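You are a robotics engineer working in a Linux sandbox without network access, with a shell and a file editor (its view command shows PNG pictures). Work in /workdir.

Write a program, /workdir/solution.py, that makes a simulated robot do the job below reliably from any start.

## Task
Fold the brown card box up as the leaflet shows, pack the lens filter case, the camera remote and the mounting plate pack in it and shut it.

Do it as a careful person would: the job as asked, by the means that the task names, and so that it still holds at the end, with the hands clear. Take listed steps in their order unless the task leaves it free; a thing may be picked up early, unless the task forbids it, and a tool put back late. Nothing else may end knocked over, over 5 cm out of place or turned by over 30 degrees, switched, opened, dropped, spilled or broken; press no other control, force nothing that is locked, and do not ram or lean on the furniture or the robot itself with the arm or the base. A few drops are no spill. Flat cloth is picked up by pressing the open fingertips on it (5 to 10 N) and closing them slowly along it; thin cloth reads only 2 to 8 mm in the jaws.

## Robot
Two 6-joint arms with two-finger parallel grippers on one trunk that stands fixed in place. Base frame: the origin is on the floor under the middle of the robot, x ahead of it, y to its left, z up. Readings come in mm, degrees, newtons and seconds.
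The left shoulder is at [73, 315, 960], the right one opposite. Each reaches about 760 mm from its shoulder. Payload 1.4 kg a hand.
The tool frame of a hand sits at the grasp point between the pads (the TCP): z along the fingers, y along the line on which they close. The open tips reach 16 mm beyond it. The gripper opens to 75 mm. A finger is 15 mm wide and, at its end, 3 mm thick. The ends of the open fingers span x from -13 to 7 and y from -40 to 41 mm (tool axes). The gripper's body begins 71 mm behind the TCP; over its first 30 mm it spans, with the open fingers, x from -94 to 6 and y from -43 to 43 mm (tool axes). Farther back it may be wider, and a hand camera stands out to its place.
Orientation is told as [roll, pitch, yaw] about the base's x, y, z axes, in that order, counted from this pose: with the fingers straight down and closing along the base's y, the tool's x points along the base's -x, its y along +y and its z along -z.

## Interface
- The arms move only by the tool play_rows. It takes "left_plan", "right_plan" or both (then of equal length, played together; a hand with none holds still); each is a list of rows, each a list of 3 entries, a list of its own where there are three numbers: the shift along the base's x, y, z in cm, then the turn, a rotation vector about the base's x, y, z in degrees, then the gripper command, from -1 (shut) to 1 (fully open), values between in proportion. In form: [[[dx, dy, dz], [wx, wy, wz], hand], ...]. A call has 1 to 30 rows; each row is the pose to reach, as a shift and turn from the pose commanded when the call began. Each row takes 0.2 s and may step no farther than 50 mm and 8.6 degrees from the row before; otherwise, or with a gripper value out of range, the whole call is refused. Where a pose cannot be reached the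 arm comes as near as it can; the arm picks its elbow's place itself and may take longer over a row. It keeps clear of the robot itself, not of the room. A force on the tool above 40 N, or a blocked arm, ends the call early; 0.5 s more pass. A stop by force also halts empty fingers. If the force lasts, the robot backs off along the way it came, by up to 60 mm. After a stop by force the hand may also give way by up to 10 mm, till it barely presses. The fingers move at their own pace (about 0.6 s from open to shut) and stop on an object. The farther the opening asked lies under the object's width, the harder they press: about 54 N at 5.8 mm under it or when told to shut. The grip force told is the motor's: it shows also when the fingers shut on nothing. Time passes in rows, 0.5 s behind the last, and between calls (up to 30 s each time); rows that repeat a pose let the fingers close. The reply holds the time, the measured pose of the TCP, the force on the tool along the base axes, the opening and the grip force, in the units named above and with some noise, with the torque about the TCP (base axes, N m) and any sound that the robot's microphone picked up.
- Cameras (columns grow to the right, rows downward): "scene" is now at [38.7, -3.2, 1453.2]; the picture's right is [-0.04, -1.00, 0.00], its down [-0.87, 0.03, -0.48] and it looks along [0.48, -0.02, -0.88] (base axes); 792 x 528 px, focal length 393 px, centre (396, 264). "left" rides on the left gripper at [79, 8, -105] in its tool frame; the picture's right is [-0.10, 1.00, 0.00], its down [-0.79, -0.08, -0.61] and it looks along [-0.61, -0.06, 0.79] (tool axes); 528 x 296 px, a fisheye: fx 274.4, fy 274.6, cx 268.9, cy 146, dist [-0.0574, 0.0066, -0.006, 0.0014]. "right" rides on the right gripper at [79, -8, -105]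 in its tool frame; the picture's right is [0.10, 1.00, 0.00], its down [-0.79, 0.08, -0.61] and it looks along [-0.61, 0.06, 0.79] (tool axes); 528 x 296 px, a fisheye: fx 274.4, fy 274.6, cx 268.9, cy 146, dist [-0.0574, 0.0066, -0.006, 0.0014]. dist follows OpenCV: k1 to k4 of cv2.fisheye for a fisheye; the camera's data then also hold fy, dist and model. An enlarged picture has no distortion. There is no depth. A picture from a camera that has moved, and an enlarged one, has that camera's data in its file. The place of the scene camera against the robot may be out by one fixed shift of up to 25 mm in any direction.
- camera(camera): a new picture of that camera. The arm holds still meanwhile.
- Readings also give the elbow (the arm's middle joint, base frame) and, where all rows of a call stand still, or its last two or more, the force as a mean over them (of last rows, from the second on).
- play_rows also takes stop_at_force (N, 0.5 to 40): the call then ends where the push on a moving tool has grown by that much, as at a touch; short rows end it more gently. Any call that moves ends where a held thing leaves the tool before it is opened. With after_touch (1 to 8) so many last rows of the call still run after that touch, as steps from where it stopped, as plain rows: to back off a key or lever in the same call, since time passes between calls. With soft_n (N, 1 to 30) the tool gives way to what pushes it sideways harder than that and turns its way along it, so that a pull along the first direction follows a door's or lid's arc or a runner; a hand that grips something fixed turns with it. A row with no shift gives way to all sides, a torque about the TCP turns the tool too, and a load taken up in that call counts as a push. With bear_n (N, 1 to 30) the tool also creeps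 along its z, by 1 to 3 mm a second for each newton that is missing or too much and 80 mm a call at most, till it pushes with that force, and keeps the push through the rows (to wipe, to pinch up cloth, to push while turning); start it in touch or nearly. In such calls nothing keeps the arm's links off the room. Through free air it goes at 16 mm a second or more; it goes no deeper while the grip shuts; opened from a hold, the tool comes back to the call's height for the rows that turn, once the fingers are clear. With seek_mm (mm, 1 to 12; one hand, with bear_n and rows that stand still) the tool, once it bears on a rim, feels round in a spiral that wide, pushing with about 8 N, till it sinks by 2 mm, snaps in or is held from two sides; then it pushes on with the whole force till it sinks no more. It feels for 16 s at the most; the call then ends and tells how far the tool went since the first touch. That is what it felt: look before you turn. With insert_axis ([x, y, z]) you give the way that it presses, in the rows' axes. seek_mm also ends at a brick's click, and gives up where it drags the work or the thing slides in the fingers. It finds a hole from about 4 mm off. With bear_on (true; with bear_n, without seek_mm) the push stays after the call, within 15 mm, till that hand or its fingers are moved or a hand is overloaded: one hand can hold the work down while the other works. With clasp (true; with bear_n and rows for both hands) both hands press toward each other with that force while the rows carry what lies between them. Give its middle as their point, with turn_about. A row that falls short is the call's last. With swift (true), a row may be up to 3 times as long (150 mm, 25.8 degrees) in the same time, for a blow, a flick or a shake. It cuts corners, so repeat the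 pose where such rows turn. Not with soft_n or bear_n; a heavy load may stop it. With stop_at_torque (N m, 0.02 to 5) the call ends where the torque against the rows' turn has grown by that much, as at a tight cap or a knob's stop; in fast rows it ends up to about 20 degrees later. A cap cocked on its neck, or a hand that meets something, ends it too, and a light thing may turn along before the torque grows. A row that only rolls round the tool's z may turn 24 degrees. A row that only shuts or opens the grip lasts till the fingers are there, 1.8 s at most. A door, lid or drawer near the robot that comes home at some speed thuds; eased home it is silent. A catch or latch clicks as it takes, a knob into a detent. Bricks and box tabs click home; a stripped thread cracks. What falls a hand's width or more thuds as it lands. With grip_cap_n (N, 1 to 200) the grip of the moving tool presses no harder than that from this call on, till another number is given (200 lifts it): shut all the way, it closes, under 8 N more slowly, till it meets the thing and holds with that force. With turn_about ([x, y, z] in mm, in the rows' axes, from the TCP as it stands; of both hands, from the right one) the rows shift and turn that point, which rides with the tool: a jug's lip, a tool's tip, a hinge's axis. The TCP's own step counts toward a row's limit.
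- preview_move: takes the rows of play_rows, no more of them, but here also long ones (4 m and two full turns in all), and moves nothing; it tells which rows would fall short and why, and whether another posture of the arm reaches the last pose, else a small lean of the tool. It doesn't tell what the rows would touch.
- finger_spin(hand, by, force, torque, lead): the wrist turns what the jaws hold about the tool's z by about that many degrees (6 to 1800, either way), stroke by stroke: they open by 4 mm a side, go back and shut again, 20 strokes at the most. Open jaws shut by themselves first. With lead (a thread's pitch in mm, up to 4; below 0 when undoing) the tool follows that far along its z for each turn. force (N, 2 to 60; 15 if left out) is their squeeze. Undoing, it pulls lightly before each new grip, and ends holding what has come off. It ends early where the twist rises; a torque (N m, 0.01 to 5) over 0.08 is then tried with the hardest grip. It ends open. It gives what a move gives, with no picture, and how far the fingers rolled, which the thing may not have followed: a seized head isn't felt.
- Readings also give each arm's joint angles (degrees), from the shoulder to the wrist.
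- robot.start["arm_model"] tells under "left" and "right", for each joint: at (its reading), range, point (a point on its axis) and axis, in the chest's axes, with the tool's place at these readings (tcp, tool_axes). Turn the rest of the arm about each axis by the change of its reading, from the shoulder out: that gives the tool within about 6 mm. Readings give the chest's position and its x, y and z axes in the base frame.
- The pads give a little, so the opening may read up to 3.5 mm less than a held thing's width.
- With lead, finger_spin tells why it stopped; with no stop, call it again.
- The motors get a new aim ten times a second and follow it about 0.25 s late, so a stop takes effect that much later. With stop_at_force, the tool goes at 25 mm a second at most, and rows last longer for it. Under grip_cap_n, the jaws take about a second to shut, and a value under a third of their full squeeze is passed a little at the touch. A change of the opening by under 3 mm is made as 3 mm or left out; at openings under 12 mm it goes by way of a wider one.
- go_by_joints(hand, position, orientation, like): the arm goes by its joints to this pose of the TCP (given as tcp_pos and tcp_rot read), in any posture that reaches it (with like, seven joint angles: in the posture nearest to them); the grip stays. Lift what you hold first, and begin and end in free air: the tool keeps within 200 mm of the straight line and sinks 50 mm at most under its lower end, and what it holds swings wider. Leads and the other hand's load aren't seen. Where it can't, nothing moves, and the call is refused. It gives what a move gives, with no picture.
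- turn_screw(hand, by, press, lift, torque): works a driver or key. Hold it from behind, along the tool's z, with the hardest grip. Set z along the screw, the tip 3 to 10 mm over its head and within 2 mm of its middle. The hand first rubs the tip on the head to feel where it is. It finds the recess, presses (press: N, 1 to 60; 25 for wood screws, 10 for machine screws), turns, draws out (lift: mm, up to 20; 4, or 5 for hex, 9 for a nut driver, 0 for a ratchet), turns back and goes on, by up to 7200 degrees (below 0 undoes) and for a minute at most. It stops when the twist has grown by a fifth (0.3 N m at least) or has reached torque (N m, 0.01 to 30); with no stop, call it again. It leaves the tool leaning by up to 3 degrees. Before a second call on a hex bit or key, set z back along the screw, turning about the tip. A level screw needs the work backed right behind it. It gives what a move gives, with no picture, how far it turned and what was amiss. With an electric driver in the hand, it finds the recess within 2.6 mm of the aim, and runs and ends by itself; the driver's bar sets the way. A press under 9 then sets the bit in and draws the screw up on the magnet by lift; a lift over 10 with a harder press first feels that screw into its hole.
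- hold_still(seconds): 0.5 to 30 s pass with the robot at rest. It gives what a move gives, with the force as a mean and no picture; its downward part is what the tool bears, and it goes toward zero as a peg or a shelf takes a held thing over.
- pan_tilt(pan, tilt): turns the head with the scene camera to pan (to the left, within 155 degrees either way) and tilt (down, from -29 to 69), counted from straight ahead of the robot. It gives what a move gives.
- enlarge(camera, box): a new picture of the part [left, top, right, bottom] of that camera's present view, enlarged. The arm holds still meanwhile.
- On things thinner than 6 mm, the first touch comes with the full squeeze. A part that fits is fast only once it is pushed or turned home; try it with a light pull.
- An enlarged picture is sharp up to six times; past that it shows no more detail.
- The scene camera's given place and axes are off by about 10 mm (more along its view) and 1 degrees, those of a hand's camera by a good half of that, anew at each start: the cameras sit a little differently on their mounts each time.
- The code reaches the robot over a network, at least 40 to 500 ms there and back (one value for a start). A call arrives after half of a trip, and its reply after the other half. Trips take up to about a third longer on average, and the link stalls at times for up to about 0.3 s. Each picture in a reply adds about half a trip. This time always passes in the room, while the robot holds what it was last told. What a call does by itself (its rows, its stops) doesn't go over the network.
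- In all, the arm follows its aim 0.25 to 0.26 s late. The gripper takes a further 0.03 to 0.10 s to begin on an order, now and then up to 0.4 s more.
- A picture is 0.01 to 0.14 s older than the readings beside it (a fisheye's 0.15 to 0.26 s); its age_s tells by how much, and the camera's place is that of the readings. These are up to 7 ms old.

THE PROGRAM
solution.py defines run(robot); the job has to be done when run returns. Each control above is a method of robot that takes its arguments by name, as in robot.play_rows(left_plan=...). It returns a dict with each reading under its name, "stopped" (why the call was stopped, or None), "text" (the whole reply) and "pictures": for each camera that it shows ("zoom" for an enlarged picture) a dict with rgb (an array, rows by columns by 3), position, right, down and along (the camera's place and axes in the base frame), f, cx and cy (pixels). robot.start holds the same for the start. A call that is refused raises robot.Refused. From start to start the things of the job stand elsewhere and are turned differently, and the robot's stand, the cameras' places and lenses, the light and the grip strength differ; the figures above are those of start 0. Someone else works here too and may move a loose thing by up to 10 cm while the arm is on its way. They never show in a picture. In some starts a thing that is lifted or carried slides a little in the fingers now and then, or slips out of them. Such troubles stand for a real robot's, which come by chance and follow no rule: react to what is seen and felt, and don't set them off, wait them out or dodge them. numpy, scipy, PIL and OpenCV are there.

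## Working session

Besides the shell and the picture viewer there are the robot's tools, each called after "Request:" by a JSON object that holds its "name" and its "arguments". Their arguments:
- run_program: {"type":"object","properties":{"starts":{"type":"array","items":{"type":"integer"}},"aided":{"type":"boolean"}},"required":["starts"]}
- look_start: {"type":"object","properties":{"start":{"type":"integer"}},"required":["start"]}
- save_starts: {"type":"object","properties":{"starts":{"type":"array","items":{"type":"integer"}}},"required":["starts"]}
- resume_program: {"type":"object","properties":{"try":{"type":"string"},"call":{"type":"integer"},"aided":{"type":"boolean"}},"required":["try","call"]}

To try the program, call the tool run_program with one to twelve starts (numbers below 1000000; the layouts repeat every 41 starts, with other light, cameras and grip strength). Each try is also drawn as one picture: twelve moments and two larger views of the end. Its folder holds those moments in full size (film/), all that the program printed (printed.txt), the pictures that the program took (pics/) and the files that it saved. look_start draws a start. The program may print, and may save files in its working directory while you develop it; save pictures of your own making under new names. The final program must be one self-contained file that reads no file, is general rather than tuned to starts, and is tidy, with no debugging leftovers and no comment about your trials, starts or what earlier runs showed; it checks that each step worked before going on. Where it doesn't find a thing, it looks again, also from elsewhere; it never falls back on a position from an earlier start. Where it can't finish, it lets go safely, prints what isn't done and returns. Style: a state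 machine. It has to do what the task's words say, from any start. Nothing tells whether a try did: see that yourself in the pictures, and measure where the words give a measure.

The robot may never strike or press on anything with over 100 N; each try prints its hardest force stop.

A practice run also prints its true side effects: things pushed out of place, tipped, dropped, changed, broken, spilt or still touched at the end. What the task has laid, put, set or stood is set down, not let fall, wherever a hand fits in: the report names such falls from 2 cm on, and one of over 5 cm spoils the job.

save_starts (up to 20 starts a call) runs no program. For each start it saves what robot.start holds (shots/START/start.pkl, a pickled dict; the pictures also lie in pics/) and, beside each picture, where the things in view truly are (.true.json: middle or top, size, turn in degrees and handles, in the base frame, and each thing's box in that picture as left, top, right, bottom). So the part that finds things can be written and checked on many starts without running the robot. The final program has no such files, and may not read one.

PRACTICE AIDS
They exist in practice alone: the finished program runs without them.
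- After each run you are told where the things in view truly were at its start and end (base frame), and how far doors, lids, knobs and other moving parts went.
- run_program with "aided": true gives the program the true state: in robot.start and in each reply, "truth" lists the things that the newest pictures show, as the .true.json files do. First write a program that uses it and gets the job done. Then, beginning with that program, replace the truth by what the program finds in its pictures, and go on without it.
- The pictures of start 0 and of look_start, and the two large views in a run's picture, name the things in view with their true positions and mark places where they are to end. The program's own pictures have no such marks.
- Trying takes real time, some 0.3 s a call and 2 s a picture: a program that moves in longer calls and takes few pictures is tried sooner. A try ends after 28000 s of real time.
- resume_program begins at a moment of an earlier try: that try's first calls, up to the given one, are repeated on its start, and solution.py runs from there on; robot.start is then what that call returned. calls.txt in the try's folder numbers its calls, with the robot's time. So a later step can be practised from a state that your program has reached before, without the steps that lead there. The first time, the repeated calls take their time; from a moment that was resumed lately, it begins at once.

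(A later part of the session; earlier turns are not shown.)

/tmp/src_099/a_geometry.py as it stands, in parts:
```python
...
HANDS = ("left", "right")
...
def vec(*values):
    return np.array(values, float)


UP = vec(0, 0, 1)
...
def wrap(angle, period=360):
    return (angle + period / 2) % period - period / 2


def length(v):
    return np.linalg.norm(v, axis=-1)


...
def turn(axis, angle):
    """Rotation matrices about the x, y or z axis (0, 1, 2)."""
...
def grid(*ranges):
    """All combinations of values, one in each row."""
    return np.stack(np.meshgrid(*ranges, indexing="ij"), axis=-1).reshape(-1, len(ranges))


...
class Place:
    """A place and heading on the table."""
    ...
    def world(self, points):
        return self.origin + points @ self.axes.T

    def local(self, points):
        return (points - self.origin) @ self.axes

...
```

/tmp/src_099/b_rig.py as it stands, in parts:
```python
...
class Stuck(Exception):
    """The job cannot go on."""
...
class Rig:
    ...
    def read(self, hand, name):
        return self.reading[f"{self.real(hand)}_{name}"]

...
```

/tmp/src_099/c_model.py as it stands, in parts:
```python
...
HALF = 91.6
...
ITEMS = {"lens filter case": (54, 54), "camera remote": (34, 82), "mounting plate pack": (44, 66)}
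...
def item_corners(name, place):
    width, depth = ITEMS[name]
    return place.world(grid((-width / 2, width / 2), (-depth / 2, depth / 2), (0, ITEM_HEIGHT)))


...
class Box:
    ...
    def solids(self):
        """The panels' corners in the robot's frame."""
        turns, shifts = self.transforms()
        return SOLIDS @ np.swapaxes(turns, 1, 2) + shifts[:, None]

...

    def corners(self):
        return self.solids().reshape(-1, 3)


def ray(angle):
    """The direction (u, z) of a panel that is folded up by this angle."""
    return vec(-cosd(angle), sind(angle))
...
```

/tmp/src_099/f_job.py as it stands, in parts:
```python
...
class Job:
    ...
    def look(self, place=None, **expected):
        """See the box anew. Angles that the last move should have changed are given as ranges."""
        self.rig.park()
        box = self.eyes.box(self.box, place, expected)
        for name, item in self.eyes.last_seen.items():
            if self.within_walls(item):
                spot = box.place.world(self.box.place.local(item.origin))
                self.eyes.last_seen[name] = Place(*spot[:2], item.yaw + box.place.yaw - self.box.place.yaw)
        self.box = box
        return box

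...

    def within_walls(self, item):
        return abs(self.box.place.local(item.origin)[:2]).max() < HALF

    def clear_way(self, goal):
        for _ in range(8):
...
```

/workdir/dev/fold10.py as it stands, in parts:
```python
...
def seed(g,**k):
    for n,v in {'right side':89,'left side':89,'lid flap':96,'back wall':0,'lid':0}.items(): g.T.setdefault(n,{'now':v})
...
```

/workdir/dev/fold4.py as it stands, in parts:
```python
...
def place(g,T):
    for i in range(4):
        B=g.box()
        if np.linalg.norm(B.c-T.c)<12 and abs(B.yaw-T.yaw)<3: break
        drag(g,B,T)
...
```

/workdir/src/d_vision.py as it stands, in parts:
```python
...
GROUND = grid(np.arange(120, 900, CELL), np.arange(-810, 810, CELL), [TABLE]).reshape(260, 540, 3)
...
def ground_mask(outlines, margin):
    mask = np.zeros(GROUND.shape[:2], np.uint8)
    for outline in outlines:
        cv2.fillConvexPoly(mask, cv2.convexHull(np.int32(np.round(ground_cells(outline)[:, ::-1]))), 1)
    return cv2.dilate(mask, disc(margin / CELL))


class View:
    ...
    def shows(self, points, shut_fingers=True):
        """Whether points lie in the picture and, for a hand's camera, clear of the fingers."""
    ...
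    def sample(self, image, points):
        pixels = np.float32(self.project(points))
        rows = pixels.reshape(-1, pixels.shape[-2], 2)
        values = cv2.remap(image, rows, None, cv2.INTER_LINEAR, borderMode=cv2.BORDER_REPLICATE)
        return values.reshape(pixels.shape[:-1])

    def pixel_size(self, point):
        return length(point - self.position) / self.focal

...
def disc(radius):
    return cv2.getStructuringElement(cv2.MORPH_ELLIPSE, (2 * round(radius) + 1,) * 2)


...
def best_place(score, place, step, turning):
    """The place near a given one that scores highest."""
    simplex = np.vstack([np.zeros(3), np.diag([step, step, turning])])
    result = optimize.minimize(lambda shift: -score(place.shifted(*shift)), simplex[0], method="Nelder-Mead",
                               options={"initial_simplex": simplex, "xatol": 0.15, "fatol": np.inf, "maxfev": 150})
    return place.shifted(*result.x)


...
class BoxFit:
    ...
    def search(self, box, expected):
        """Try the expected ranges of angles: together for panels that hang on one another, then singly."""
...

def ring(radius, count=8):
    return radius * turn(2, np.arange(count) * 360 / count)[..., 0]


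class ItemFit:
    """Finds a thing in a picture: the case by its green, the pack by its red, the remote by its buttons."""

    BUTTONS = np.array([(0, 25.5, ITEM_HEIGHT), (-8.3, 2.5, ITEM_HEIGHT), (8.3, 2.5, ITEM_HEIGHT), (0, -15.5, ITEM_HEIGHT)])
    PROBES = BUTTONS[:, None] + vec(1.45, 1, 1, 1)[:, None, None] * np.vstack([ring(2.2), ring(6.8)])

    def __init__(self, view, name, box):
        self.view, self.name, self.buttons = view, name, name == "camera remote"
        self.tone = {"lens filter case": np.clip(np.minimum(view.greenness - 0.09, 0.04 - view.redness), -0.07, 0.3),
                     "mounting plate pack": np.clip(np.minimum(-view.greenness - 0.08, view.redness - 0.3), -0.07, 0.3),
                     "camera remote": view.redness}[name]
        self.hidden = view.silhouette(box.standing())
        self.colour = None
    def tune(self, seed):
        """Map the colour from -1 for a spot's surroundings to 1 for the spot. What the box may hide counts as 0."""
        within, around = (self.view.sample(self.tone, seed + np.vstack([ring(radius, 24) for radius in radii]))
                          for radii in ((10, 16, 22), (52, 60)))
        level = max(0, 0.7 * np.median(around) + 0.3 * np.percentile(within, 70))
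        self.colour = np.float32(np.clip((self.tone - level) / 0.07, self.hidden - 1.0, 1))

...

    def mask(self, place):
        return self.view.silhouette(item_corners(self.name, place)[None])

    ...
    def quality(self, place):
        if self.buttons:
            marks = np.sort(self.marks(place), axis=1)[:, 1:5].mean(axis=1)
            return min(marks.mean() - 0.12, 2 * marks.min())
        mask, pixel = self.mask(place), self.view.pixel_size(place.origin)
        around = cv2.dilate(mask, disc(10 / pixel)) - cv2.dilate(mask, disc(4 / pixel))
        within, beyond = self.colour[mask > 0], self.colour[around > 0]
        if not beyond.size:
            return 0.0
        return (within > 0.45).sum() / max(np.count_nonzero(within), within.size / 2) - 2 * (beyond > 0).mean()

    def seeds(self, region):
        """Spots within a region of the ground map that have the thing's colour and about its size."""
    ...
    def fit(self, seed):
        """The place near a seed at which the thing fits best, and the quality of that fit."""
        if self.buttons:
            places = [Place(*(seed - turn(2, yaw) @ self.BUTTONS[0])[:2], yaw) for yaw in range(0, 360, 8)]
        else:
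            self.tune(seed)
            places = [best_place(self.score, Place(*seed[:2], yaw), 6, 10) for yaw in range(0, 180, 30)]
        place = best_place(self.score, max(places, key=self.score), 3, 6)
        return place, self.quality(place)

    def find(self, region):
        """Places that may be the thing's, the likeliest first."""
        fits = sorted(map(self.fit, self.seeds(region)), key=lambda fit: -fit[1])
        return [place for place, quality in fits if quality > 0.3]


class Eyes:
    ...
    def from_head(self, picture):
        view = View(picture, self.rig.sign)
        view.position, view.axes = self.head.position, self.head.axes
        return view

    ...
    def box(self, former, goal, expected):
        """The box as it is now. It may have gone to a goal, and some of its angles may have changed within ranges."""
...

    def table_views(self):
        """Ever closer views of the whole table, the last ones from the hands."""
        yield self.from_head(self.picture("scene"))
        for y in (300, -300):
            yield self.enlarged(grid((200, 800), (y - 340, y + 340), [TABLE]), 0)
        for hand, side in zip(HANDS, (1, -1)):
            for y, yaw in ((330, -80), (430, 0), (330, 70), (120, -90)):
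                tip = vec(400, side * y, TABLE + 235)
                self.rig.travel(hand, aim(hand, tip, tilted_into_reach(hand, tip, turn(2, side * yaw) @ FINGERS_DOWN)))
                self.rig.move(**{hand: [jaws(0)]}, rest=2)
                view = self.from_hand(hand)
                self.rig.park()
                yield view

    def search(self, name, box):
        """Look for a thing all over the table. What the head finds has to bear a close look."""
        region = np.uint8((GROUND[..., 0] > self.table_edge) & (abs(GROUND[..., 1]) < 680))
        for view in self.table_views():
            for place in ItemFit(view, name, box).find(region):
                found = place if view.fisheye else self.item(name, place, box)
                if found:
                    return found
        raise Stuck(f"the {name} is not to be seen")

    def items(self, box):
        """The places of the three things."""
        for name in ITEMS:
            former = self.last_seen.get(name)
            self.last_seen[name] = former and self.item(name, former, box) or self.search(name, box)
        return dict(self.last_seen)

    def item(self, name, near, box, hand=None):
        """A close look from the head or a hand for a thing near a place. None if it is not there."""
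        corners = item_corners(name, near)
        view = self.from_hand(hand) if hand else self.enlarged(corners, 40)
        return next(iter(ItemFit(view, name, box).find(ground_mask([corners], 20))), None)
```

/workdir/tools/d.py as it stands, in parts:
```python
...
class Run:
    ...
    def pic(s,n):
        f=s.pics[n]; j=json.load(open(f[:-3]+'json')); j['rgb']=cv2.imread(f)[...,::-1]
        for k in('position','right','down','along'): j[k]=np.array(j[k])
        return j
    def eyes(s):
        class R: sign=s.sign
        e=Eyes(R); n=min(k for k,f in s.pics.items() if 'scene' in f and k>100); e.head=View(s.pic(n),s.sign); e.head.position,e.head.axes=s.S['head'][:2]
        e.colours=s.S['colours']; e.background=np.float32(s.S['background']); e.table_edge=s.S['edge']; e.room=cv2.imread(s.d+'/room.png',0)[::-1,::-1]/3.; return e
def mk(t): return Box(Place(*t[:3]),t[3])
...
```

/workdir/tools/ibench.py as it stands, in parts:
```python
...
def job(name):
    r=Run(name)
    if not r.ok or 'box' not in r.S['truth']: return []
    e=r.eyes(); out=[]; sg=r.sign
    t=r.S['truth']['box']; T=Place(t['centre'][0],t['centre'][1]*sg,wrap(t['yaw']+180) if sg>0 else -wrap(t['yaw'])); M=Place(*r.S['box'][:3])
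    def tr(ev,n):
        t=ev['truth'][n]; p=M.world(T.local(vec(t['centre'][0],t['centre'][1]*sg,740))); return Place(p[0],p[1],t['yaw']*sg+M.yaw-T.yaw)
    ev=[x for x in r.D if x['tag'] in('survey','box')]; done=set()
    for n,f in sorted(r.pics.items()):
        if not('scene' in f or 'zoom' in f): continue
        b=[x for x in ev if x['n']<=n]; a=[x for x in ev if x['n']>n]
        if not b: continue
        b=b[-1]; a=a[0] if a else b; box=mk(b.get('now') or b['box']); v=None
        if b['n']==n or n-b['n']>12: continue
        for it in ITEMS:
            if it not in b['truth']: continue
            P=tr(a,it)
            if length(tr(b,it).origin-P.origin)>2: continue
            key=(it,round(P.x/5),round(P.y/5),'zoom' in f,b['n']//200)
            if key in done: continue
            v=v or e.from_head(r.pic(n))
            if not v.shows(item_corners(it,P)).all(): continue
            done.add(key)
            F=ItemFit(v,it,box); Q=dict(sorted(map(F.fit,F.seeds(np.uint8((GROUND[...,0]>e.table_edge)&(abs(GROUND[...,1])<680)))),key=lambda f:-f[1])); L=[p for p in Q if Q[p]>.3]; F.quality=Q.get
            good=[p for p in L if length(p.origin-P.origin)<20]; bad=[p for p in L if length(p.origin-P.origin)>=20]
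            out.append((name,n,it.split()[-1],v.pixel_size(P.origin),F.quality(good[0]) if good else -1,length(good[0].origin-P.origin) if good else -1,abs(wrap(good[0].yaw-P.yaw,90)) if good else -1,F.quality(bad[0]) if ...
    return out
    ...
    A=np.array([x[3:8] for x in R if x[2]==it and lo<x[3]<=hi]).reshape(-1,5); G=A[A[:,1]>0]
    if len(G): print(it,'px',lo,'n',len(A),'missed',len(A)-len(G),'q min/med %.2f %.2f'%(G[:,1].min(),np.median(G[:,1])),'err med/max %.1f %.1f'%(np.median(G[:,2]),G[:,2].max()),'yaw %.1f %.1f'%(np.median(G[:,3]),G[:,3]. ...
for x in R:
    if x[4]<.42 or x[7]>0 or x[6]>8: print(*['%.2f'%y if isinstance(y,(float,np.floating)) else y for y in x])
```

View /workdir/view/a.png

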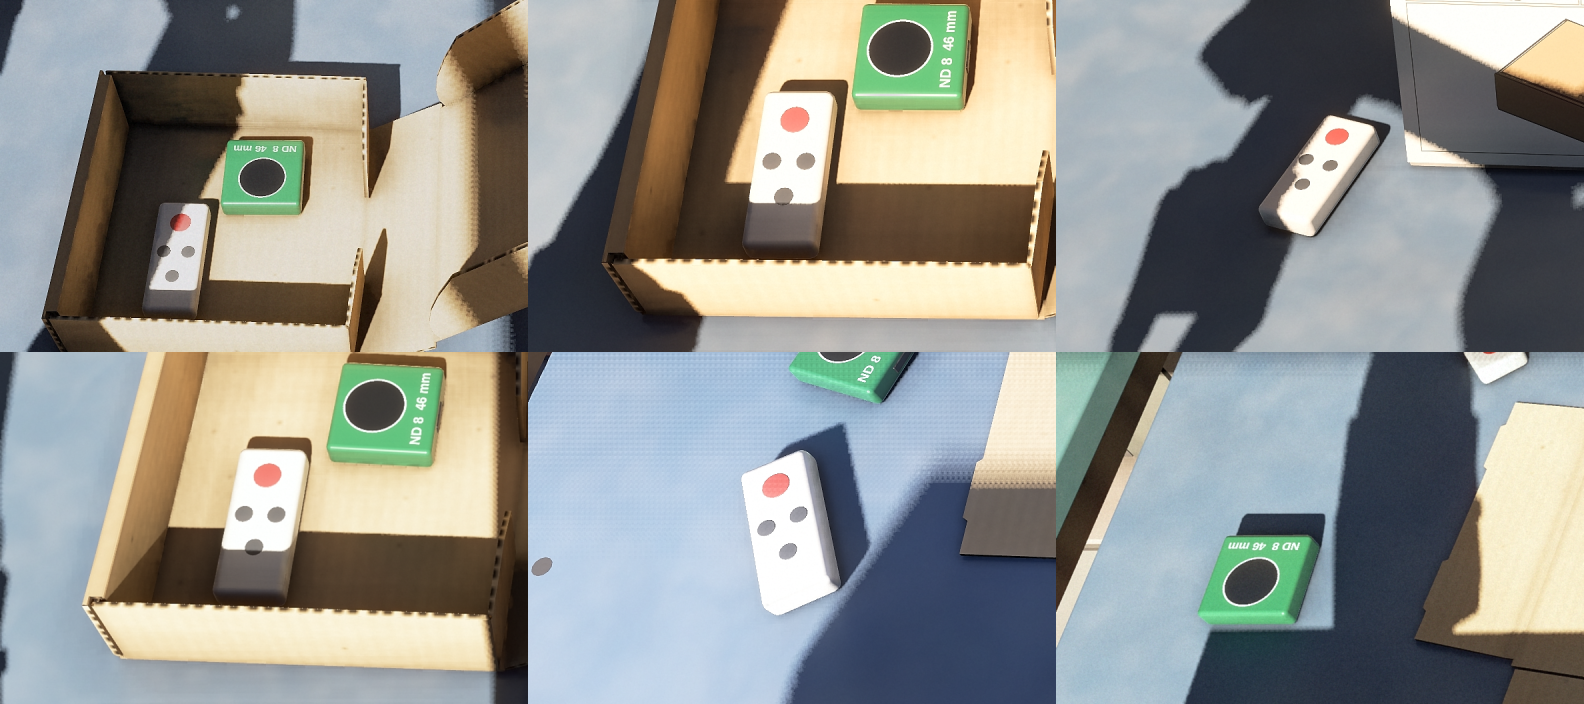

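```bash
cd /workdir && cat > tools/rbench.py <<'E'
exec(open('/workdir/tools/d.py').read())
import multiprocessing as mp
exec(open('/workdir/tools/rvar.py').read())
it='camera remote'
def job(name):
    r=Run(name)
    if not r.ok or 'box' not in r.S['truth']: return []
    e=r.eyes(); out=[]; sg=r.sign
    t=r.S['truth']['box']; T=Place(t['centre'][0],t['centre'][1]*sg,wrap(t['yaw']+180) if sg>0 else -wrap(t['yaw'])); M=Place(*r.S['box'][:3])
    def tr(ev,n):
        t=ev['truth'][n]; p=M.world(T.local(vec(t['centre'][0],t['centre'][1]*sg,740))); return Place(p[0],p[1],t['yaw']*sg+M.yaw-T.yaw)
    ev=[x for x in r.D if x['tag'] in('survey','box')]; done=set()
    for n,f in sorted(r.pics.items()):
        if not('scene' in f or 'zoom' in f): continue
        b=[x for x in ev if x['n']<=n]; a=[x for x in ev if x['n']>n]
        if not b: continue
        b=b[-1]; a=a[0] if a else b; box=mk(b.get('now') or b['box']); v=None
        if b['n']==n or n-b['n']>12 or it not in b['truth']: continue
        P=tr(a,it)
        if length(tr(b,it).origin-P.origin)>2: continue
        key=(round(P.x/5),round(P.y/5),'zoom' in f,b['n']//200)
        if key in done: continue
        v=e.from_head(r.pic(n))
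        if not v.shows(item_corners(it,P)).all(): continue
        done.add(key)
        for k,C in VAR.items():
            F=C(v,it,box); Q=dict(sorted(map(F.fit,F.seeds(np.uint8((GROUND[...,0]>e.table_edge)&(abs(GROUND[...,1])<680)))),key=lambda f:-f[1]))
            good=[p for p in Q if length(p.origin-P.origin)<8 and abs(wrap(p.yaw-P.yaw,180))<10]; bad=[p for p in Q if p not in good and (not good or length(p.origin-P.origin)>20)]
            out.append((k,name,n,v.pixel_size(P.origin),Q[good[0]] if good else -1,Q[bad[0]] if bad else -1,length(bad[0].origin-P.origin) if bad else -1))
    return out
names=[os.path.basename(d) for p in sys.argv[1:] for d in sorted(glob.glob('/workdir/runs/'+p)) if os.path.exists(d+'/data.pkl')]
R=sum(mp.Pool().map(job,names),[])
for k in VAR:
  for lo,hi in((0,.8),(.8,9)):
    A=np.array([x[4:6] for x in R if x[0]==k and lo<x[3]<=hi])
    print(k,lo,len(A),'good',np.sort(A[:,0])[:9].round(2).tolist(),'med %.2f'%np.median(A[:,0]),'bad',np.sort(A[:,1])[::-1][:6].round(2).tolist())
  print('   ',[(x[1][:3]+x[1][9:],x[2],round(x[4],2)) for x in R if x[0]==k and x[4]<.35],[(x[1][:3]+x[1][9:],x[2],round(x[5],2),round(x[6])) for x in R if x[0]==k and x[5]>.3])
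E
cat > tools/rvar.py <<'E'
class A(ItemFit): pass
class B(ItemFit):
    def marks(self, place):
        probes = place.world(self.PROBES)
        values = np.vstack([self.view.sample(self.tone, probes[0]), -self.view.sample(self.view.light, probes[1:])])
        tint = np.maximum(0, abs(self.view.sample(self.view.greenness, probes[:, 8:])) - 0.08)
        return np.maximum(np.tanh((values[:, :8] - values[:, 8:]) / 0.5),0) - 4 * tint
    def quality(self, place):
        marks = np.sort(self.marks(place), axis=1)[:, 2:6].mean(axis=1)
        return min(marks.mean() - 0.12, 2 * marks.min())
class C(B):
    def quality(self, place):
        marks = np.sort(self.marks(place), axis=1)[:, 1:5].mean(axis=1)
        return min(marks.mean() - 0.12, 2 * marks.min())
class D(C):
    def marks(self, place):
        probes = place.world(self.PROBES)
        values = np.vstack([self.view.sample(self.tone, probes[0]), -self.view.sample(self.view.light, probes[1:])])
        tint = np.maximum(0, abs(self.view.sample(self.view.greenness, probes[:, 8:])) - 0.08)
        return np.maximum(np.tanh((values[:, :8] - values[:, 8:]) / 0.3),0) - 4 * tint
VAR=dict(A=A,B=B,C=C,D=D)
E
time python3 tools/rbench.py '083_*' '094_*' '099_*'
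```

```text
A 0 163 good [-1.0, -1.0, -1.0, 0.44, 0.55, 0.56, 0.56, 0.56, 0.59] med 0.72 bad [0.7, 0.64, 0.56, 0.55, 0.41, 0.33]
A 0.8 12 good [-1.0, -1.0, -1.0, 0.45, 0.48, 0.56, 0.56, 0.59, 0.66] med 0.56 bad [0.11, 0.09, 0.07, 0.03, 0.03, 0.02]
    [('08310', 724, -1), ('08325', 601, -1), ('09923', 252, -1), ('09933', 256, -1), ('09933', 705, -1), ('09933', 706, -1)] [('08310', 724, np.float32(0.7), 14), ('08325', 601, np.float32(0.64), 14), ('0949', 780, np.float32(0.55), 24), ('09927', 674, np.float32(0.41), 24), ('09930', 622, np.float32(0.33), 123), ('0999', 663, np.float32(0.56), 24)]
B 0 163 good [-1.0, -1.0, -1.0, -1.0, -1.0, -1.0, 0.44, 0.56, 0.56] med 0.73 bad [0.71, 0.57, 0.54, 0.53, 0.53, 0.5]
B 0.8 12 good [-1.0, -1.0, -1.0, -1.0, 0.48, 0.55, 0.59, 0.62, 0.66] med 0.57 bad [0.5, 0.36, 0.29, 0.27, 0.24, 0.21]
    [('08310', 724, -1), ('08325', 601, -1), ('09416', 674, -1), ('09923', 252, -1), ('09933', 256, -1), ('09933', 705, -1), ('09933', 706, -1), ('0997', 221, -1), ('0997', 420, -1), ('0997', 614, -1)] [('08310', 724, np.float32(0.57), 14), ('08311', 619, np.float32(0.36), 64), ('08313', 675, np.float32(0.38), 22), ('08314', 602, np.float32(0.43), 121), ('08318', 659, np.float32(0.54), 24), ('08322', 604, np.float32(0.36), 146), ('08325', 601, np.float32(0.71), 14), ('08326', 629, np.float32(0.35), 84), ('08326', 662, np.float32(0.36), 51), ('0833', 668, np.float32(0.34), 70), ('0834', 592, np.float32(0.34), 200), ('09412', 576, np.float32(0.33), 189), ('09415', 719, np.float32(0.33), 70), ('09416', 674, np.float32(0.5), 42), ('09417', 629, np.float32(0.4), 161), ('09419', 702, np.float32(0.5), 24), ('0942', 587, np.float32(0.35), 68), ('09420', 630, np.float32(0.42), 140), ('0946', 660, np.float32(0.35), 123), ('0946', 714, np.float32(0.36), 70), ('0949',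 780, np.float32(0.53), 24), ('09923', 695, np.float32(0.43), 166), ('09924', 656, np.float32(0.32), 66), ('09927', 624, np.float32(0.39), 66), ('09930', 622, np.float32(0.44), 122), ('09931', 664, np.float32(0.37), 68), ('09933', 705, np.float32(0.5), 15), ('0997', 221, np.float32(0.47), 14), ('0997', 420, np.float32(0.48), 14), ('0997', 614, np.float32(0.47), 14), ('0999', 663, np.float32(0.53), 24)]
C 0 163 good [-1.0, -1.0, -1.0, -1.0, -1.0, -1.0, 0.44, 0.55, 0.55] med 0.72 bad [0.64, 0.49, 0.44, 0.43, 0.39, 0.39]
C 0.8 12 good [-1.0, -1.0, -1.0, -1.0, 0.45, 0.54, 0.57, 0.58, 0.65] med 0.56 bad [0.34, 0.17, 0.17, 0.13, 0.12, 0.09]
    [('08310', 724, -1), ('08325', 601, -1), ('09416', 674, -1), ('09923', 252, -1), ('09933', 256, -1), ('09933', 705, -1), ('09933', 706, -1), ('0997', 221, -1), ('0997', 420, -1), ('0997', 614, -1)] [('08310', 724, np.float32(0.49), 14), ('08325', 601, np.float32(0.64), 14), ('09416', 674, np.float32(0.34), 42), ('09419', 702, np.float32(0.35), 24), ('0949', 780, np.float32(0.44), 24), ('09933', 705, np.float32(0.39), 15), ('0997', 221, np.float32(0.39), 14), ('0997', 420, np.float32(0.43), 14), ('0997', 614, np.float32(0.37), 14), ('0999', 663, np.float32(0.33), 33)]
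D 0 163 good [-1.0, -1.0, -1.0, -1.0, -1.0, 0.66, 0.75, 0.75, 0.75] med 0.85 bad [0.76, 0.61, 0.59, 0.56, 0.48, 0.4]
D 0.8 12 good [-1.0, -1.0, 0.56, 0.65, 0.69, 0.75, 0.76, 0.78, 0.81] med 0.76 bad [0.35, 0.32, 0.29, 0.25, 0.25, 0.18]
    [('08325', 601, -1), ('09923', 252, -1), ('09933', 256, -1), ('09933', 705, -1), ('0997', 221, -1), ('0997', 420, -1), ('0997', 614, -1)] [('08310', 724, np.float32(0.35), 34), ('08311', 619, np.float32(0.34), 64), ('08313', 675, np.float32(0.4), 23), ('08314', 602, np.float32(0.36), 77), ('08318', 659, np.float32(0.35), 24), ('08325', 601, np.float32(0.76), 14), ('08326', 662, np.float32(0.32), 51), ('08338', 642, np.float32(0.33), 23), ('0834', 592, np.float32(0.33), 200), ('09417', 629, np.float32(0.37), 162), ('09420', 630, np.float32(0.37), 140), ('0949', 780, np.float32(0.35), 35), ('09923', 607, np.float32(0.38), 230), ('09927', 624, np.float32(0.3), 66), ('09930', 622, np.float32(0.39), 122), ('09931', 664, np.float32(0.33), 66), ('09934', 598, np.float32(0.31), 32), ('09934', 613, np.float32(0.32), 32), ('0997', 221, np.float32(0.59), 14), ('0997', 420, np.float32(0.61), 14), ('0997', 614, np.float32(0.56), 14), ('0999', 213, np.float32(0.35), 311), ('0999', 663, np.float32(0.48), 34)]
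real	0m44.408s
user	1m20.802s
sys	0m1.264s
```

```bash
cd /workdir && cat > tools/rvar.py <<'E'
class B(ItemFit):
    RI,RO,SC,N=2.2,6.8,.5,8
    def __init__(s,*a):
        super().__init__(*a); s.PROBES = s.BUTTONS[:, None] + vec(1.45, 1, 1, 1)[:, None, None] * np.vstack([ring(s.RI,s.N), ring(s.RO,s.N)])
    def marks(self, probes):
        N=self.N
        values = np.concatenate([self.view.sample(self.tone, probes[...,:1,:,:]), -self.view.sample(self.view.light, probes[...,1:,:,:])],-2)
        tint = np.maximum(0, abs(self.view.sample(self.view.greenness, probes[..., N:,:])) - 0.08)
        m=np.maximum(np.tanh((values[..., :N] - values[..., N:]) / self.SC),0) - 4 * tint
        return np.minimum(m[...,:N//2],m[...,N//2:]).mean(-1)
    def score(self,place): return self.marks(place.world(self.PROBES)).mean()
    def quality(self, place):
        marks = self.marks(place.world(self.PROBES))
        return min(marks.mean() - 0.12, 2 * marks.min())
    def fit(self,seed):
        places = [Place(*(seed + (dx,dy,0) - turn(2, yaw) @ self.BUTTONS[0])[:2], yaw) for dx,dy,yaw in grid((-2.5,0,2.5),(-2.5,0,2.5),range(0, 360, 6))]
        sc=self.marks(np.array([p.world(self.PROBES) for p in places])).mean(-1)
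        place = best_place(self.score, places[np.argmax(sc)], 2, 4)
        return place, self.quality(place)
class C(B): RI,RO,SC,N=2.8,6.4,.4,12
class D(B): RI,RO,SC,N=3.2,6.2,.4,12
VAR=dict(B=B,C=C,D=D)
E
time python3 tools/rbench.py '083_*' '094_*' '099_*' | sed 's/np.float32//g'
```

```text
B 0 163 good [0.43, 0.53, 0.53, 0.53, 0.58, 0.58, 0.59, 0.59, 0.59] med 0.72 bad [0.21, 0.18, 0.17, 0.17, 0.15, 0.14]
B 0.8 12 good [-1.0, -1.0, -1.0, 0.39, 0.44, 0.53, 0.54, 0.55, 0.61] med 0.54 bad [0.15, 0.07, 0.07, 0.03, 0.03, 0.02]
    [('09923', 252, -1), ('09933', 256, -1), ('09933', 706, -1)] []
C 0 163 good [0.51, 0.62, 0.63, 0.63, 0.63, 0.67, 0.67, 0.67, 0.67] med 0.78 bad [0.2, 0.15, 0.13, 0.13, 0.12, 0.11]
C 0.8 12 good [-1.0, -1.0, -1.0, 0.38, 0.43, 0.53, 0.54, 0.55, 0.61] med 0.53 bad [0.12, 0.08, 0.06, 0.03, 0.03, 0.02]
    [('09923', 252, -1), ('09933', 256, -1), ('09933', 706, -1)] []
D 0 163 good [0.49, 0.62, 0.62, 0.62, 0.62, 0.66, 0.66, 0.66, 0.67] med 0.78 bad [0.16, 0.13, 0.13, 0.11, 0.11, 0.11]
D 0.8 12 good [-1.0, -1.0, -1.0, 0.3, 0.34, 0.43, 0.44, 0.48, 0.53] med 0.44 bad [0.08, 0.05, 0.04, 0.03, 0.03, 0.02]
    [('08313', 724, (0.3)), ('09416', 674, (0.34)), ('09923', 252, -1), ('09933', 256, -1), ('09933', 706, -1)] []
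real	1m12.030s
user	2m13.797s
sys	0m0.985s
```

```bash
cd /workdir && python3 - <<'E'
def sub(f,a,b):
    s=open(f).read(); assert s.count(a)==1,(f,a,s.count(a)); open(f,'w').write(s.replace(a,b))
V='src/d_vision.py'; J='src/f_job.py'; M='src/c_model.py'; K='src/e_skills.py'
sub(V,'np.vstack([ring(2.2), ring(6.8)])','np.vstack([ring(2.8), ring(6.4)])')
sub(V,'def ring(radius, count=8):','def ring(radius, count=12):')
s=open(V).read(); a=s.index('    def marks(self, place):'); b=s.index('    def mask(self, place):')
s=s[:a]+'''    def marks(self, *places):
        """How well the remote's buttons stand out, on opposite sides alike, from the colourless ring around each."""
        probes = np.array([place.world(self.PROBES) for place in places])
        values = np.hstack([self.view.sample(self.tone, probes[:, :1]), -self.view.sample(self.view.light, probes[:, 1:])])
        within, around = np.split(values, 2, axis=-1)
        tint = np.maximum(0, abs(self.view.sample(self.view.greenness, np.split(probes, 2, axis=-2)[1])) - 0.08)
        steps = np.maximum(0, np.tanh((within - around) / 0.4)) - 4 * tint
        return np.minimum(*np.split(steps, 2, axis=-1)).mean(axis=-1)

'''+s[b:]
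open(V,'w').write(s)
sub(V,'''            marks = np.sort(self.marks(place), axis=1)[:, 1:5].mean(axis=1)
''','''            marks = self.marks(place)
''')
sub(V,'''            places = [Place(*(seed - turn(2, yaw) @ self.BUTTONS[0])[:2], yaw) for yaw in range(0, 360, 8)]
        else:
            self.tune(seed)
            places = [best_place(self.score, Place(*seed[:2], yaw), 6, 10) for yaw in range(0, 180, 30)]
        place = best_place(self.score, max(places, key=self.score), 3, 6)
''','''            places = [Place(*(seed - turn(2, yaw) @ self.BUTTONS[0])[:2] + (x, y), yaw)
                      for x, y, yaw in grid((-2.5, 0, 2.5), (-2.5, 0, 2.5), range(0, 360, 6))]
            scores = self.marks(*places).mean(axis=1)
        else:
            self.tune(seed)
            places = [best_place(self.score, Place(*seed[:2], yaw), 6, 10) for yaw in range(0, 180, 30)]
            scores = [self.score(place) for place in places]
        place = best_place(self.score, places[np.argmax(scores)], 2.5, 5)
''')
# search / items
sub(V,'''    def table_views(self):
        """Ever closer views of the whole table, the last ones from the hands."""''','''    def table_views(self, hands):
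        """Ever closer views of the whole table, the last ones from the hands."""''')
sub(V,'for hand, side in zip(HANDS, (1, -1)):\n            for y, yaw','for hand, side in zip(hands, (1, -1)):\n            for y, yaw')
s=open(V).read(); a=s.index('    def search(self, name, box):\n'); b=s.index('    def item(self, name, near')
s=s[:a]+'''    def search(self, name, box, hands):
        """Look for a thing all over the table. What the head finds has to bear a close look."""
        region = np.uint8((GROUND[..., 0] > self.table_edge) & (abs(GROUND[..., 1]) < 680))
        for view in self.table_views(hands):
            for place in ItemFit(view, name, box).find(region):
                found = self.item(name, place, box) if view.fisheye is None else place
                if found:
                    return found
        return None

    def items(self, box):
        """The places of the three things. One that was set down in the box, and shows nowhere else, is still there."""
        for name in ITEMS:
            former = self.last_seen.get(name)
            place = former and self.item(name, former, box)
            if former and box.contains(former):
                place = place or self.search(name, box, ()) or former
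            place = place or self.search(name, box, HANDS)
            if not place:
                raise Stuck(f"the {name} is not to be seen")
            self.last_seen[name] = place
        return dict(self.last_seen)

'''+s[b:]
open(V,'w').write(s)
sub(M,'''    def corners(self):
        return self.solids().reshape(-1, 3)
''','''    def corners(self):
        return self.solids().reshape(-1, 3)

    def contains(self, place):
        return abs(self.place.local(place.origin)[:2]).max() < HALF
''')
sub(J,'''    def within_walls(self, item):
        return abs(self.box.place.local(item.origin)[:2]).max() < HALF

''','')
s=open(J).read().replace('self.within_walls(','self.box.contains('); open(J,'w').write(s)
E
grep -rn "within_walls\|table_views\|\.search(" dev tools/*.py | grep -v "re.search" | head
sed -i 's/bad=\[p for p in L if length(p.origin-P.origin)>=20\]/bad=[p for p in Q if length(p.origin-P.origin)>=20]/; s/(A\[:,4\]>0).sum())/np.sort(A[:,4])[::-1][:5].round(2).tolist())/; s/x\[7\]>0 or/x[7]>.2 or/' tools/ibench.py; time python3 tools/ibench.py '083_*' '094_*' '099_*'
```

```text
case px 0 n 163 missed 0 q min/med 0.31 0.63 err med/max 2.0 5.2 yaw 2.4 5.1 false [0.16, 0.16, 0.15, 0.0, 0.0]
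case px 0.8 n 16 missed 1 q min/med 0.41 0.67 err med/max 2.2 5.1 yaw 1.5 17.7 false [0.0, 0.0, 0.0, 0.0, 0.0]
remote px 0 n 163 missed 0 q min/med 0.51 0.78 err med/max 2.1 5.7 yaw 0.7 4.8 false [0.19, 0.15, 0.13, 0.13, 0.12]
remote px 0.8 n 12 missed 3 q min/med 0.38 0.55 err med/max 1.7 4.6 yaw 0.9 1.5 false [0.16, 0.09, 0.06, 0.04, 0.04]
pack px 0 n 145 missed 0 q min/med 0.70 0.81 err med/max 2.5 5.8 yaw 0.3 1.4 false [0.0, 0.0, 0.0, 0.0, 0.0]
pack px 0.8 n 12 missed 0 q min/med 0.70 0.80 err med/max 2.9 5.1 yaw 0.7 4.1 false [0.11, 0.04, 0.03, 0.03, 0.0]
083_start13 724 remote 2.75 0.38 1.74 1.16 0.02 (398, 158) (643, 603)
094_start16 619 case 2.73 0.62 5.06 9.06 0 (470, 105) None
094_start17 648 case 0.37 0.31 0.69 2.41 0 (462, 111) None
094_start20 143 case 0.47 0.33 3.76 1.38 -0.50 (390, 439) (553, 612)
094_start20 222 case 0.47 0.32 3.46 1.93 -0.65 (390, 439) (437, 607)
094_start20 423 case 0.47 0.32 3.49 1.49 -0.62 (390, 439) (432, 607)
099_start23 252 case 2.83 -1 -1 -1 -0.85 (343, 433) (471, 616)
099_start23 252 remote 3.24 -1 -1 -1 0.09 (645, 391) (483, 466)
099_start33 256 case 2.54 0.41 4.87 17.69 -0.90 (495, 539) (486, 707)
099_start33 256 remote 2.40 -1 -1 -1 0.01 (488, 434) (898, 627)
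099_start33 706 remote 2.06 -1 -1 -1 0.02 (403, 159) (900, 629)
real	1m8.917s
user	2m3.670s
sys	0m2.130s
```

```bash
cd /workdir && cat > /tmp/c.py <<'E'
exec(open('/workdir/tools/d.py').read())
ims=[]
for name,n,xy in (('094_start17',648,(462,111)),('094_start20',143,(390,439))):
    r=Run(name); e=r.eyes(); v=e.from_head(r.pic(n)); b=[x for x in r.D if x['tag'] in('survey','box') and x['n']<=n][-1]; box=mk(b.get('now') or b['box'])
    F=ItemFit(v,'lens filter case',box); p,q=max(map(F.fit,F.seeds(ground_mask([item_corners(F.name,Place(*xy,0))],20))),key=lambda f:f[1])
    F.tune(p.origin+16*UP); m=F.mask(p); px=v.pixel_size(p.origin); around=cv2.dilate(m,disc(10/px))-cv2.dilate(m,disc(4/px)); w,bb=F.colour[m>0],F.colour[around>0]
    print(q,(w>.45).mean(),(w>0).mean(),(bb>0).mean(),(bb>.45).mean(), np.percentile(F.tone[m>0],[30,50,70,90]))
    c=cv2.cvtColor(np.uint8(127+127*F.colour),cv2.COLOR_GRAY2BGR); cv2.drawContours(c,cv2.findContours(m,0,1)[0],-1,(0,0,255))
    im=r.pic(n)['rgb'][:,::r.sign,::-1]; ims.append(np.hstack([im,c]))
cv2.imwrite('view/a.png',cv2.resize(np.vstack(ims),None,fx=.7,fy=.7,interpolation=cv2.INTER_AREA))
E
python3 /tmp/c.py
```

```text
0.31419685821007665 0.6080838323353294 0.6236954662104363 0.14168395573997233 0.13131051175656985 [-0.   0.3  0.3  0.3]
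0.33416467426754065 0.6611070042506006 0.6735353908704491 0.16257350397786233 0.12982820246742766 [0.  0.3 0.3 0.3]
```

View /workdir/view/a.png

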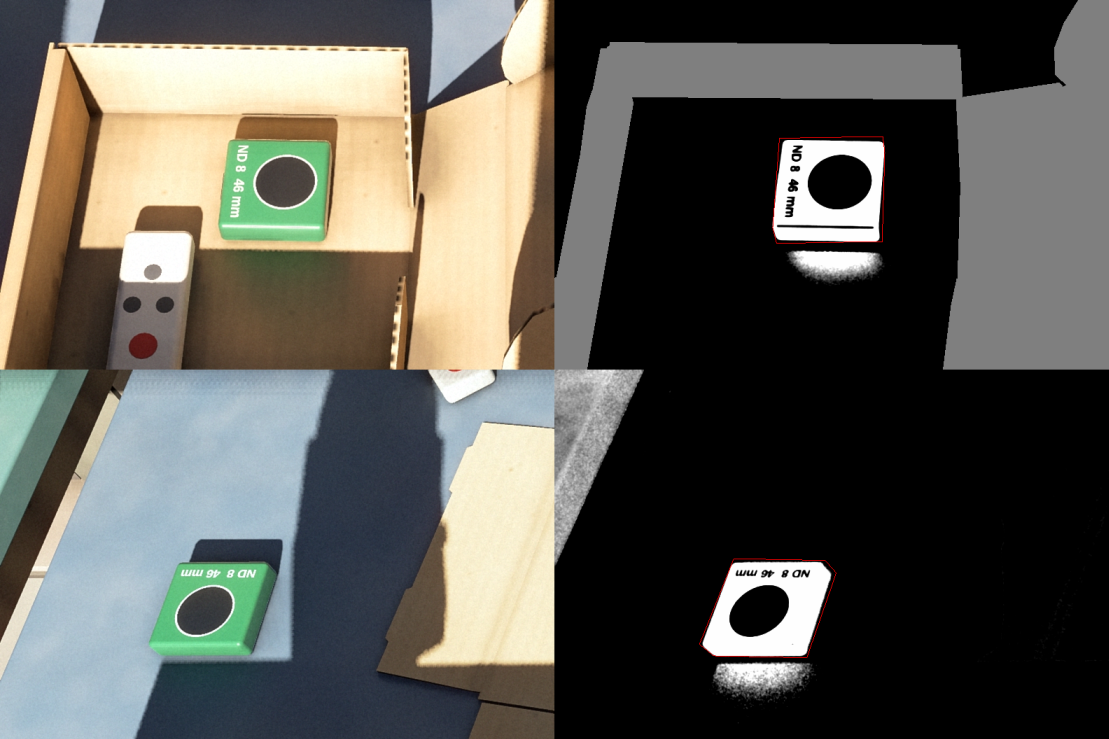

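```bash
cd /workdir && python3 - <<'E'
def sub(f,a,b):
    s=open(f).read(); assert s.count(a)==1,(f,a,s.count(a)); open(f,'w').write(s.replace(a,b))
V='src/d_vision.py'
sub(V,'''        return (within > 0.45).sum() / max(np.count_nonzero(within), within.size / 2) - 2 * (beyond > 0).mean()
''','''        filled, spilt = (within > 0.45).sum() / max(np.count_nonzero(within), within.size / 2), (beyond > 0).mean()
        return filled - max(spilt, 4 * spilt - 0.6)
''')
E
time python3 tools/ibench.py '083_*' '094_*' '099_*'; cat tools/Q | head -60
```

```text
case px 0 n 163 missed 0 q min/med 0.47 0.63 err med/max 2.0 5.2 yaw 2.4 5.1 false [0.29, 0.28, 0.28, 0.0, 0.0]
case px 0.8 n 16 missed 1 q min/med 0.41 0.67 err med/max 2.2 5.1 yaw 1.5 17.7 false [0.0, 0.0, 0.0, 0.0, 0.0]
remote px 0 n 163 missed 0 q min/med 0.51 0.78 err med/max 2.1 5.7 yaw 0.7 4.8 false [0.19, 0.15, 0.13, 0.13, 0.12]
remote px 0.8 n 12 missed 3 q min/med 0.38 0.55 err med/max 1.7 4.6 yaw 0.9 1.5 false [0.16, 0.09, 0.06, 0.04, 0.04]
pack px 0 n 145 missed 0 q min/med 0.73 0.81 err med/max 2.5 5.8 yaw 0.3 1.4 false [0.0, 0.0, 0.0, 0.0, 0.0]
pack px 0.8 n 12 missed 0 q min/med 0.70 0.80 err med/max 2.9 5.1 yaw 0.7 4.1 false [0.2, 0.06, 0.03, 0.03, 0.0]
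083_start13 724 remote 2.75 0.38 1.74 1.16 0.02 (398, 158) (643, 603)
094_start16 619 case 2.73 0.62 5.06 9.06 0 (470, 105) None
099_start23 252 case 2.83 -1 -1 -1 -1.14 (343, 433) (471, 616)
099_start23 252 remote 3.24 -1 -1 -1 0.09 (645, 391) (483, 466)
099_start29 146 case 0.44 0.67 1.17 2.08 0.28 (361, 433) (295, 562)
099_start29 208 case 0.44 0.66 1.35 1.71 0.29 (361, 433) (299, 562)
099_start29 422 case 0.44 0.67 1.18 2.09 0.28 (361, 433) (301, 562)
099_start33 256 case 2.54 0.41 4.87 17.69 -1.30 (495, 539) (486, 707)
099_start33 256 remote 2.40 -1 -1 -1 0.01 (488, 434) (898, 627)
099_start33 706 remote 2.06 -1 -1 -1 0.02 (403, 159) (900, 629)
#!/usr/bin/env python3
# Q [run number] [starts] : condensed logs
import sys,glob,re
runs=sorted(glob.glob('/workdir/runs/[0-9]*_start*'))
num=sys.argv[1] if len(sys.argv)>1 and sys.argv[1]!='-' else runs[-1].split('/')[-1][:3]
for d in [r for r in runs if r.split('/')[-1].startswith(num)]:
    s=d.split('start')[-1]
    if sys.argv[2:] and s not in sys.argv[2:]: continue
    try: L=open(d+'/log.txt').read().split('\n')
    except: continue
    out=[]; seen=set()
    ab={'drag':'D','carry':'C','pry':'p','fold_over':'F','flatten':'fl','turn_ear':'','lift_front':'LF','roll_front':'RF','raise_back':'RB','shut_lid':'SH','press_lid':'PL','pick':'pk','put':'put','rake':'RAKE'}
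    for l in L:
        w=l.split()
        if not w: continue
        if w[0]=='survey': out.append('S%s edge%s%s'%(w[2],w[w.index('edge')+1][:3],' MIRROR' if 'sign -1' in l else ''))
        elif w[0] in('left','right'):
            if int(w[1])<16: out.append('%s views %s'%(w[0],w[1]))
        elif w[0]=='true': pass
        elif w[0]=='!':
            t=' '.join(w[2:])
            if 'click, click' in t: continue
            t=re.sub(r'\(the readings.*|\(1 is at the shoulder\)|the force on the tool passed its limit at|hand|and 0.0 degrees|\(row \d+:','',t); t=re.sub(r'\s+',' ',t)
            k=re.sub(r'\d+','',t)
            if k not in seen: out.append('{%s %s}'%(w[1],t.replace('go ','')[:95]))
            seen.add(k)
        elif w[0]=='end': out.append('\n  '+re.sub(r' (nf|ff|fb|nb)=\d+','',re.sub(r'\s+',' ',l)))
        elif w[0].isdigit() and len(w)>1 and w[1] in ab:
            t=ab[w[1]]
            if w[1] in('pick','put'): t+=':'+[x for x in w if x in('case','remote','pack')][0]+(w[-3] if w[1]=='put' and w[-3]=='30' else '')
            if 'False' in l: t+='@%s=FALSE'%w[0]
            if t: out.append(t)
        elif w[0].isdigit() and len(w)>1 and w[1] in('items','hover','zoom'):
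            m=re.search(r'\((-?\d+),(-?\d+),.*true \((-?\d+),(-?\d+),.*z(-?\d+) tilt(\d+)',l)
            if m:
                x,y,X,Y,z,t=map(int,m.groups())
                if (x-X)**2+(y-Y)**2>64 or t>3:
                    k=(w[2],x//5,y//5,X//5,Y//5)
                    if k not in seen: out.append('<'+' '.join(w)+'>')
                    seen.add(k)
            elif 'None' in l: out.append('<'+' '.join(w)+'>')
        elif w[0].isdigit() and len(w)>1 and w[1].startswith('('):
            a,_,t=l.partition('| true'); est=dict(x.split('=') for x in a.split() if '=' in x)
            bad=[x for x in t.split() if ':' in x and x.split(':')[0] in est and abs(int(x.split(':')[1])-int(est[x.split(':')[0]]))>5]
            m=re.search(r'POS \[\s*(\S+)\s+(\S+?)\s*\] (\S+)',t)
            if m and (abs(float(m[1]))>4 or abs(float(m[2]))>4 or abs(float(m[3]))>1.5): bad.append(m[0])
            if 'tilt' in t: bad.append(t[t.index('tilt'):])
            q=[x for x in a.split() if x.startswith('q')]
            if est or bad or q: out.append(','.join(['%s=%s'%kv for kv in est.items()]+q)+('(TRUE@%s %s)'%(w[0],' '.join(bad)) if bad else ''))
        else: out.append('\n  '+l[:160])
    print('##',s,' '.join(out))
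real	0m56.749s
user	1m42.297s
sys	0m1.652s
```

```bash
cd /workdir && sed -i 's/if quality > 0.3\]/if quality > 0.34]/' src/d_vision.py && for d in runs/094_* runs/099_*; do echo -n "${d#runs/} "; grep -m1 " nb=" $d/log.txt | sed 's/ \+/ /g' | cut -c1-230; done; tools/Q 099 21
```

```text
094_start1  312 (405,144,11) n=84 nf=89 ff=90 fb=90 nb=87
094_start12  287 (398,138,13) n=83 nf=84 ff=89 fb=88 nb=84
094_start15  286 (399,139,8) n=58 f=82 nb=4 q0.56 | true n:83 f:68 ff:-8 POS [7.5 1.1] -1.1
094_start16  259 (399,139,9) n=60 f=78 ff=2 nb=4 q0.60 | true n:82 f:69 ff:-8 POS [ 8.2 -0.1] -1.5
094_start17  140 (450,-4,-17) nb=2
094_start19  309 (406,139,9) n=60 f=76 nb=2 c1=0 nw=0 q0.52 | true n:82 f:68 ff:-8 POS [ 6.4 -0.3] -1.4
094_start2  293 (374,139,13) f=84 nf=87 ff=93 fb=86 nb=86 | true ff:89
094_start20  335 (385,137,13) n=84 f=85 nf=84 ff=92 fb=89 nb=86
094_start39  337 (406,143,9) n=58 f=80 nb=4 q0.52 | true n:82 f:68 ff:-7 POS [8.8 1.3] -1.0
094_start6  354 (388,141,10) n=82 nf=86 ff=90 fb=90 nb=88
094_start7 094_start9  442 (391,138,13) n=82 f=82 nf=86 ff=90 fb=88 nb=86
099_start21  269 (395,137,14) f=84 nf=88 ff=92 fb=90 nb=81
099_start23  335 (392,141,13) n=82 nf=86 ff=92 fb=89 nb=86 | true ff:88
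099_start24  318 (405,145,13) f=85 nf=86 ff=91 fb=88 nb=85 c1=0 nw=2
099_start27  295 (382,140,12) f=84 nf=86 ff=90 fb=88 nb=87
099_start29  311 (413,143,12) f=82 nf=86 ff=90 fb=90 nb=90
099_start30  309 (383,139,11) n=86 nf=87 ff=91 fb=89 nb=86
099_start31  350 (383,139,10) n=85 f=84 nf=88 ff=90 fb=90 nb=87
099_start33  340 (401,145,11) n=83 nf=86 ff=89 fb=91 nb=86
099_start34  284 (397,140,13) n=84 nf=86 ff=90 fb=90 nb=86
099_start35  267 (406,141,11) f=84 nf=86 ff=90 fb=90 nb=88
099_start7  360 (376,143,11) n=84 f=86 nf=86 ff=89 fb=90 nb=86
099_start9  330 (393,140,13) n=82 f=84 nf=85 ff=90 fb=90 nb=86
## 21 S(461,165,-8) edge297 right views 15 D p n=12 p n=18,c1=2 F n=82 p f=15 F n=80,f=82 f=84,nf=88,ff=92,fb=90,nb=81 p c3=8 p c3=14 LF c1=44,c3=45 {342 move stopped in row 1 (left ): the held thing left the tool} RF ff=96(TRUE@356 ff:90) pk:pack {368 move stopped in row 1 (right ): the held thing left the tool} put:pack30@366=FALSE pk:pack put:pack30 C nf=82 p nw=20 F ff=81,nw=78 fl nw=92 p fw=14 F fw=83 fl fw=94 p fl=14 F fl=81 C nf=92,ff=91,fl=82 RB c4=10,c5=14 RB c4=12 RB 
  end 583 clock 888.7 (431,128,-3) n=89 f=89 c1=90 c2=87 c3=92 nw=92 fw=92 fl=81 c4=4 c5=22 case [ 72.9 328.3] z0 t0 remote [-65.5 409.1] z0 t0 pack [ -20.8 -539.8] z0 t0
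```

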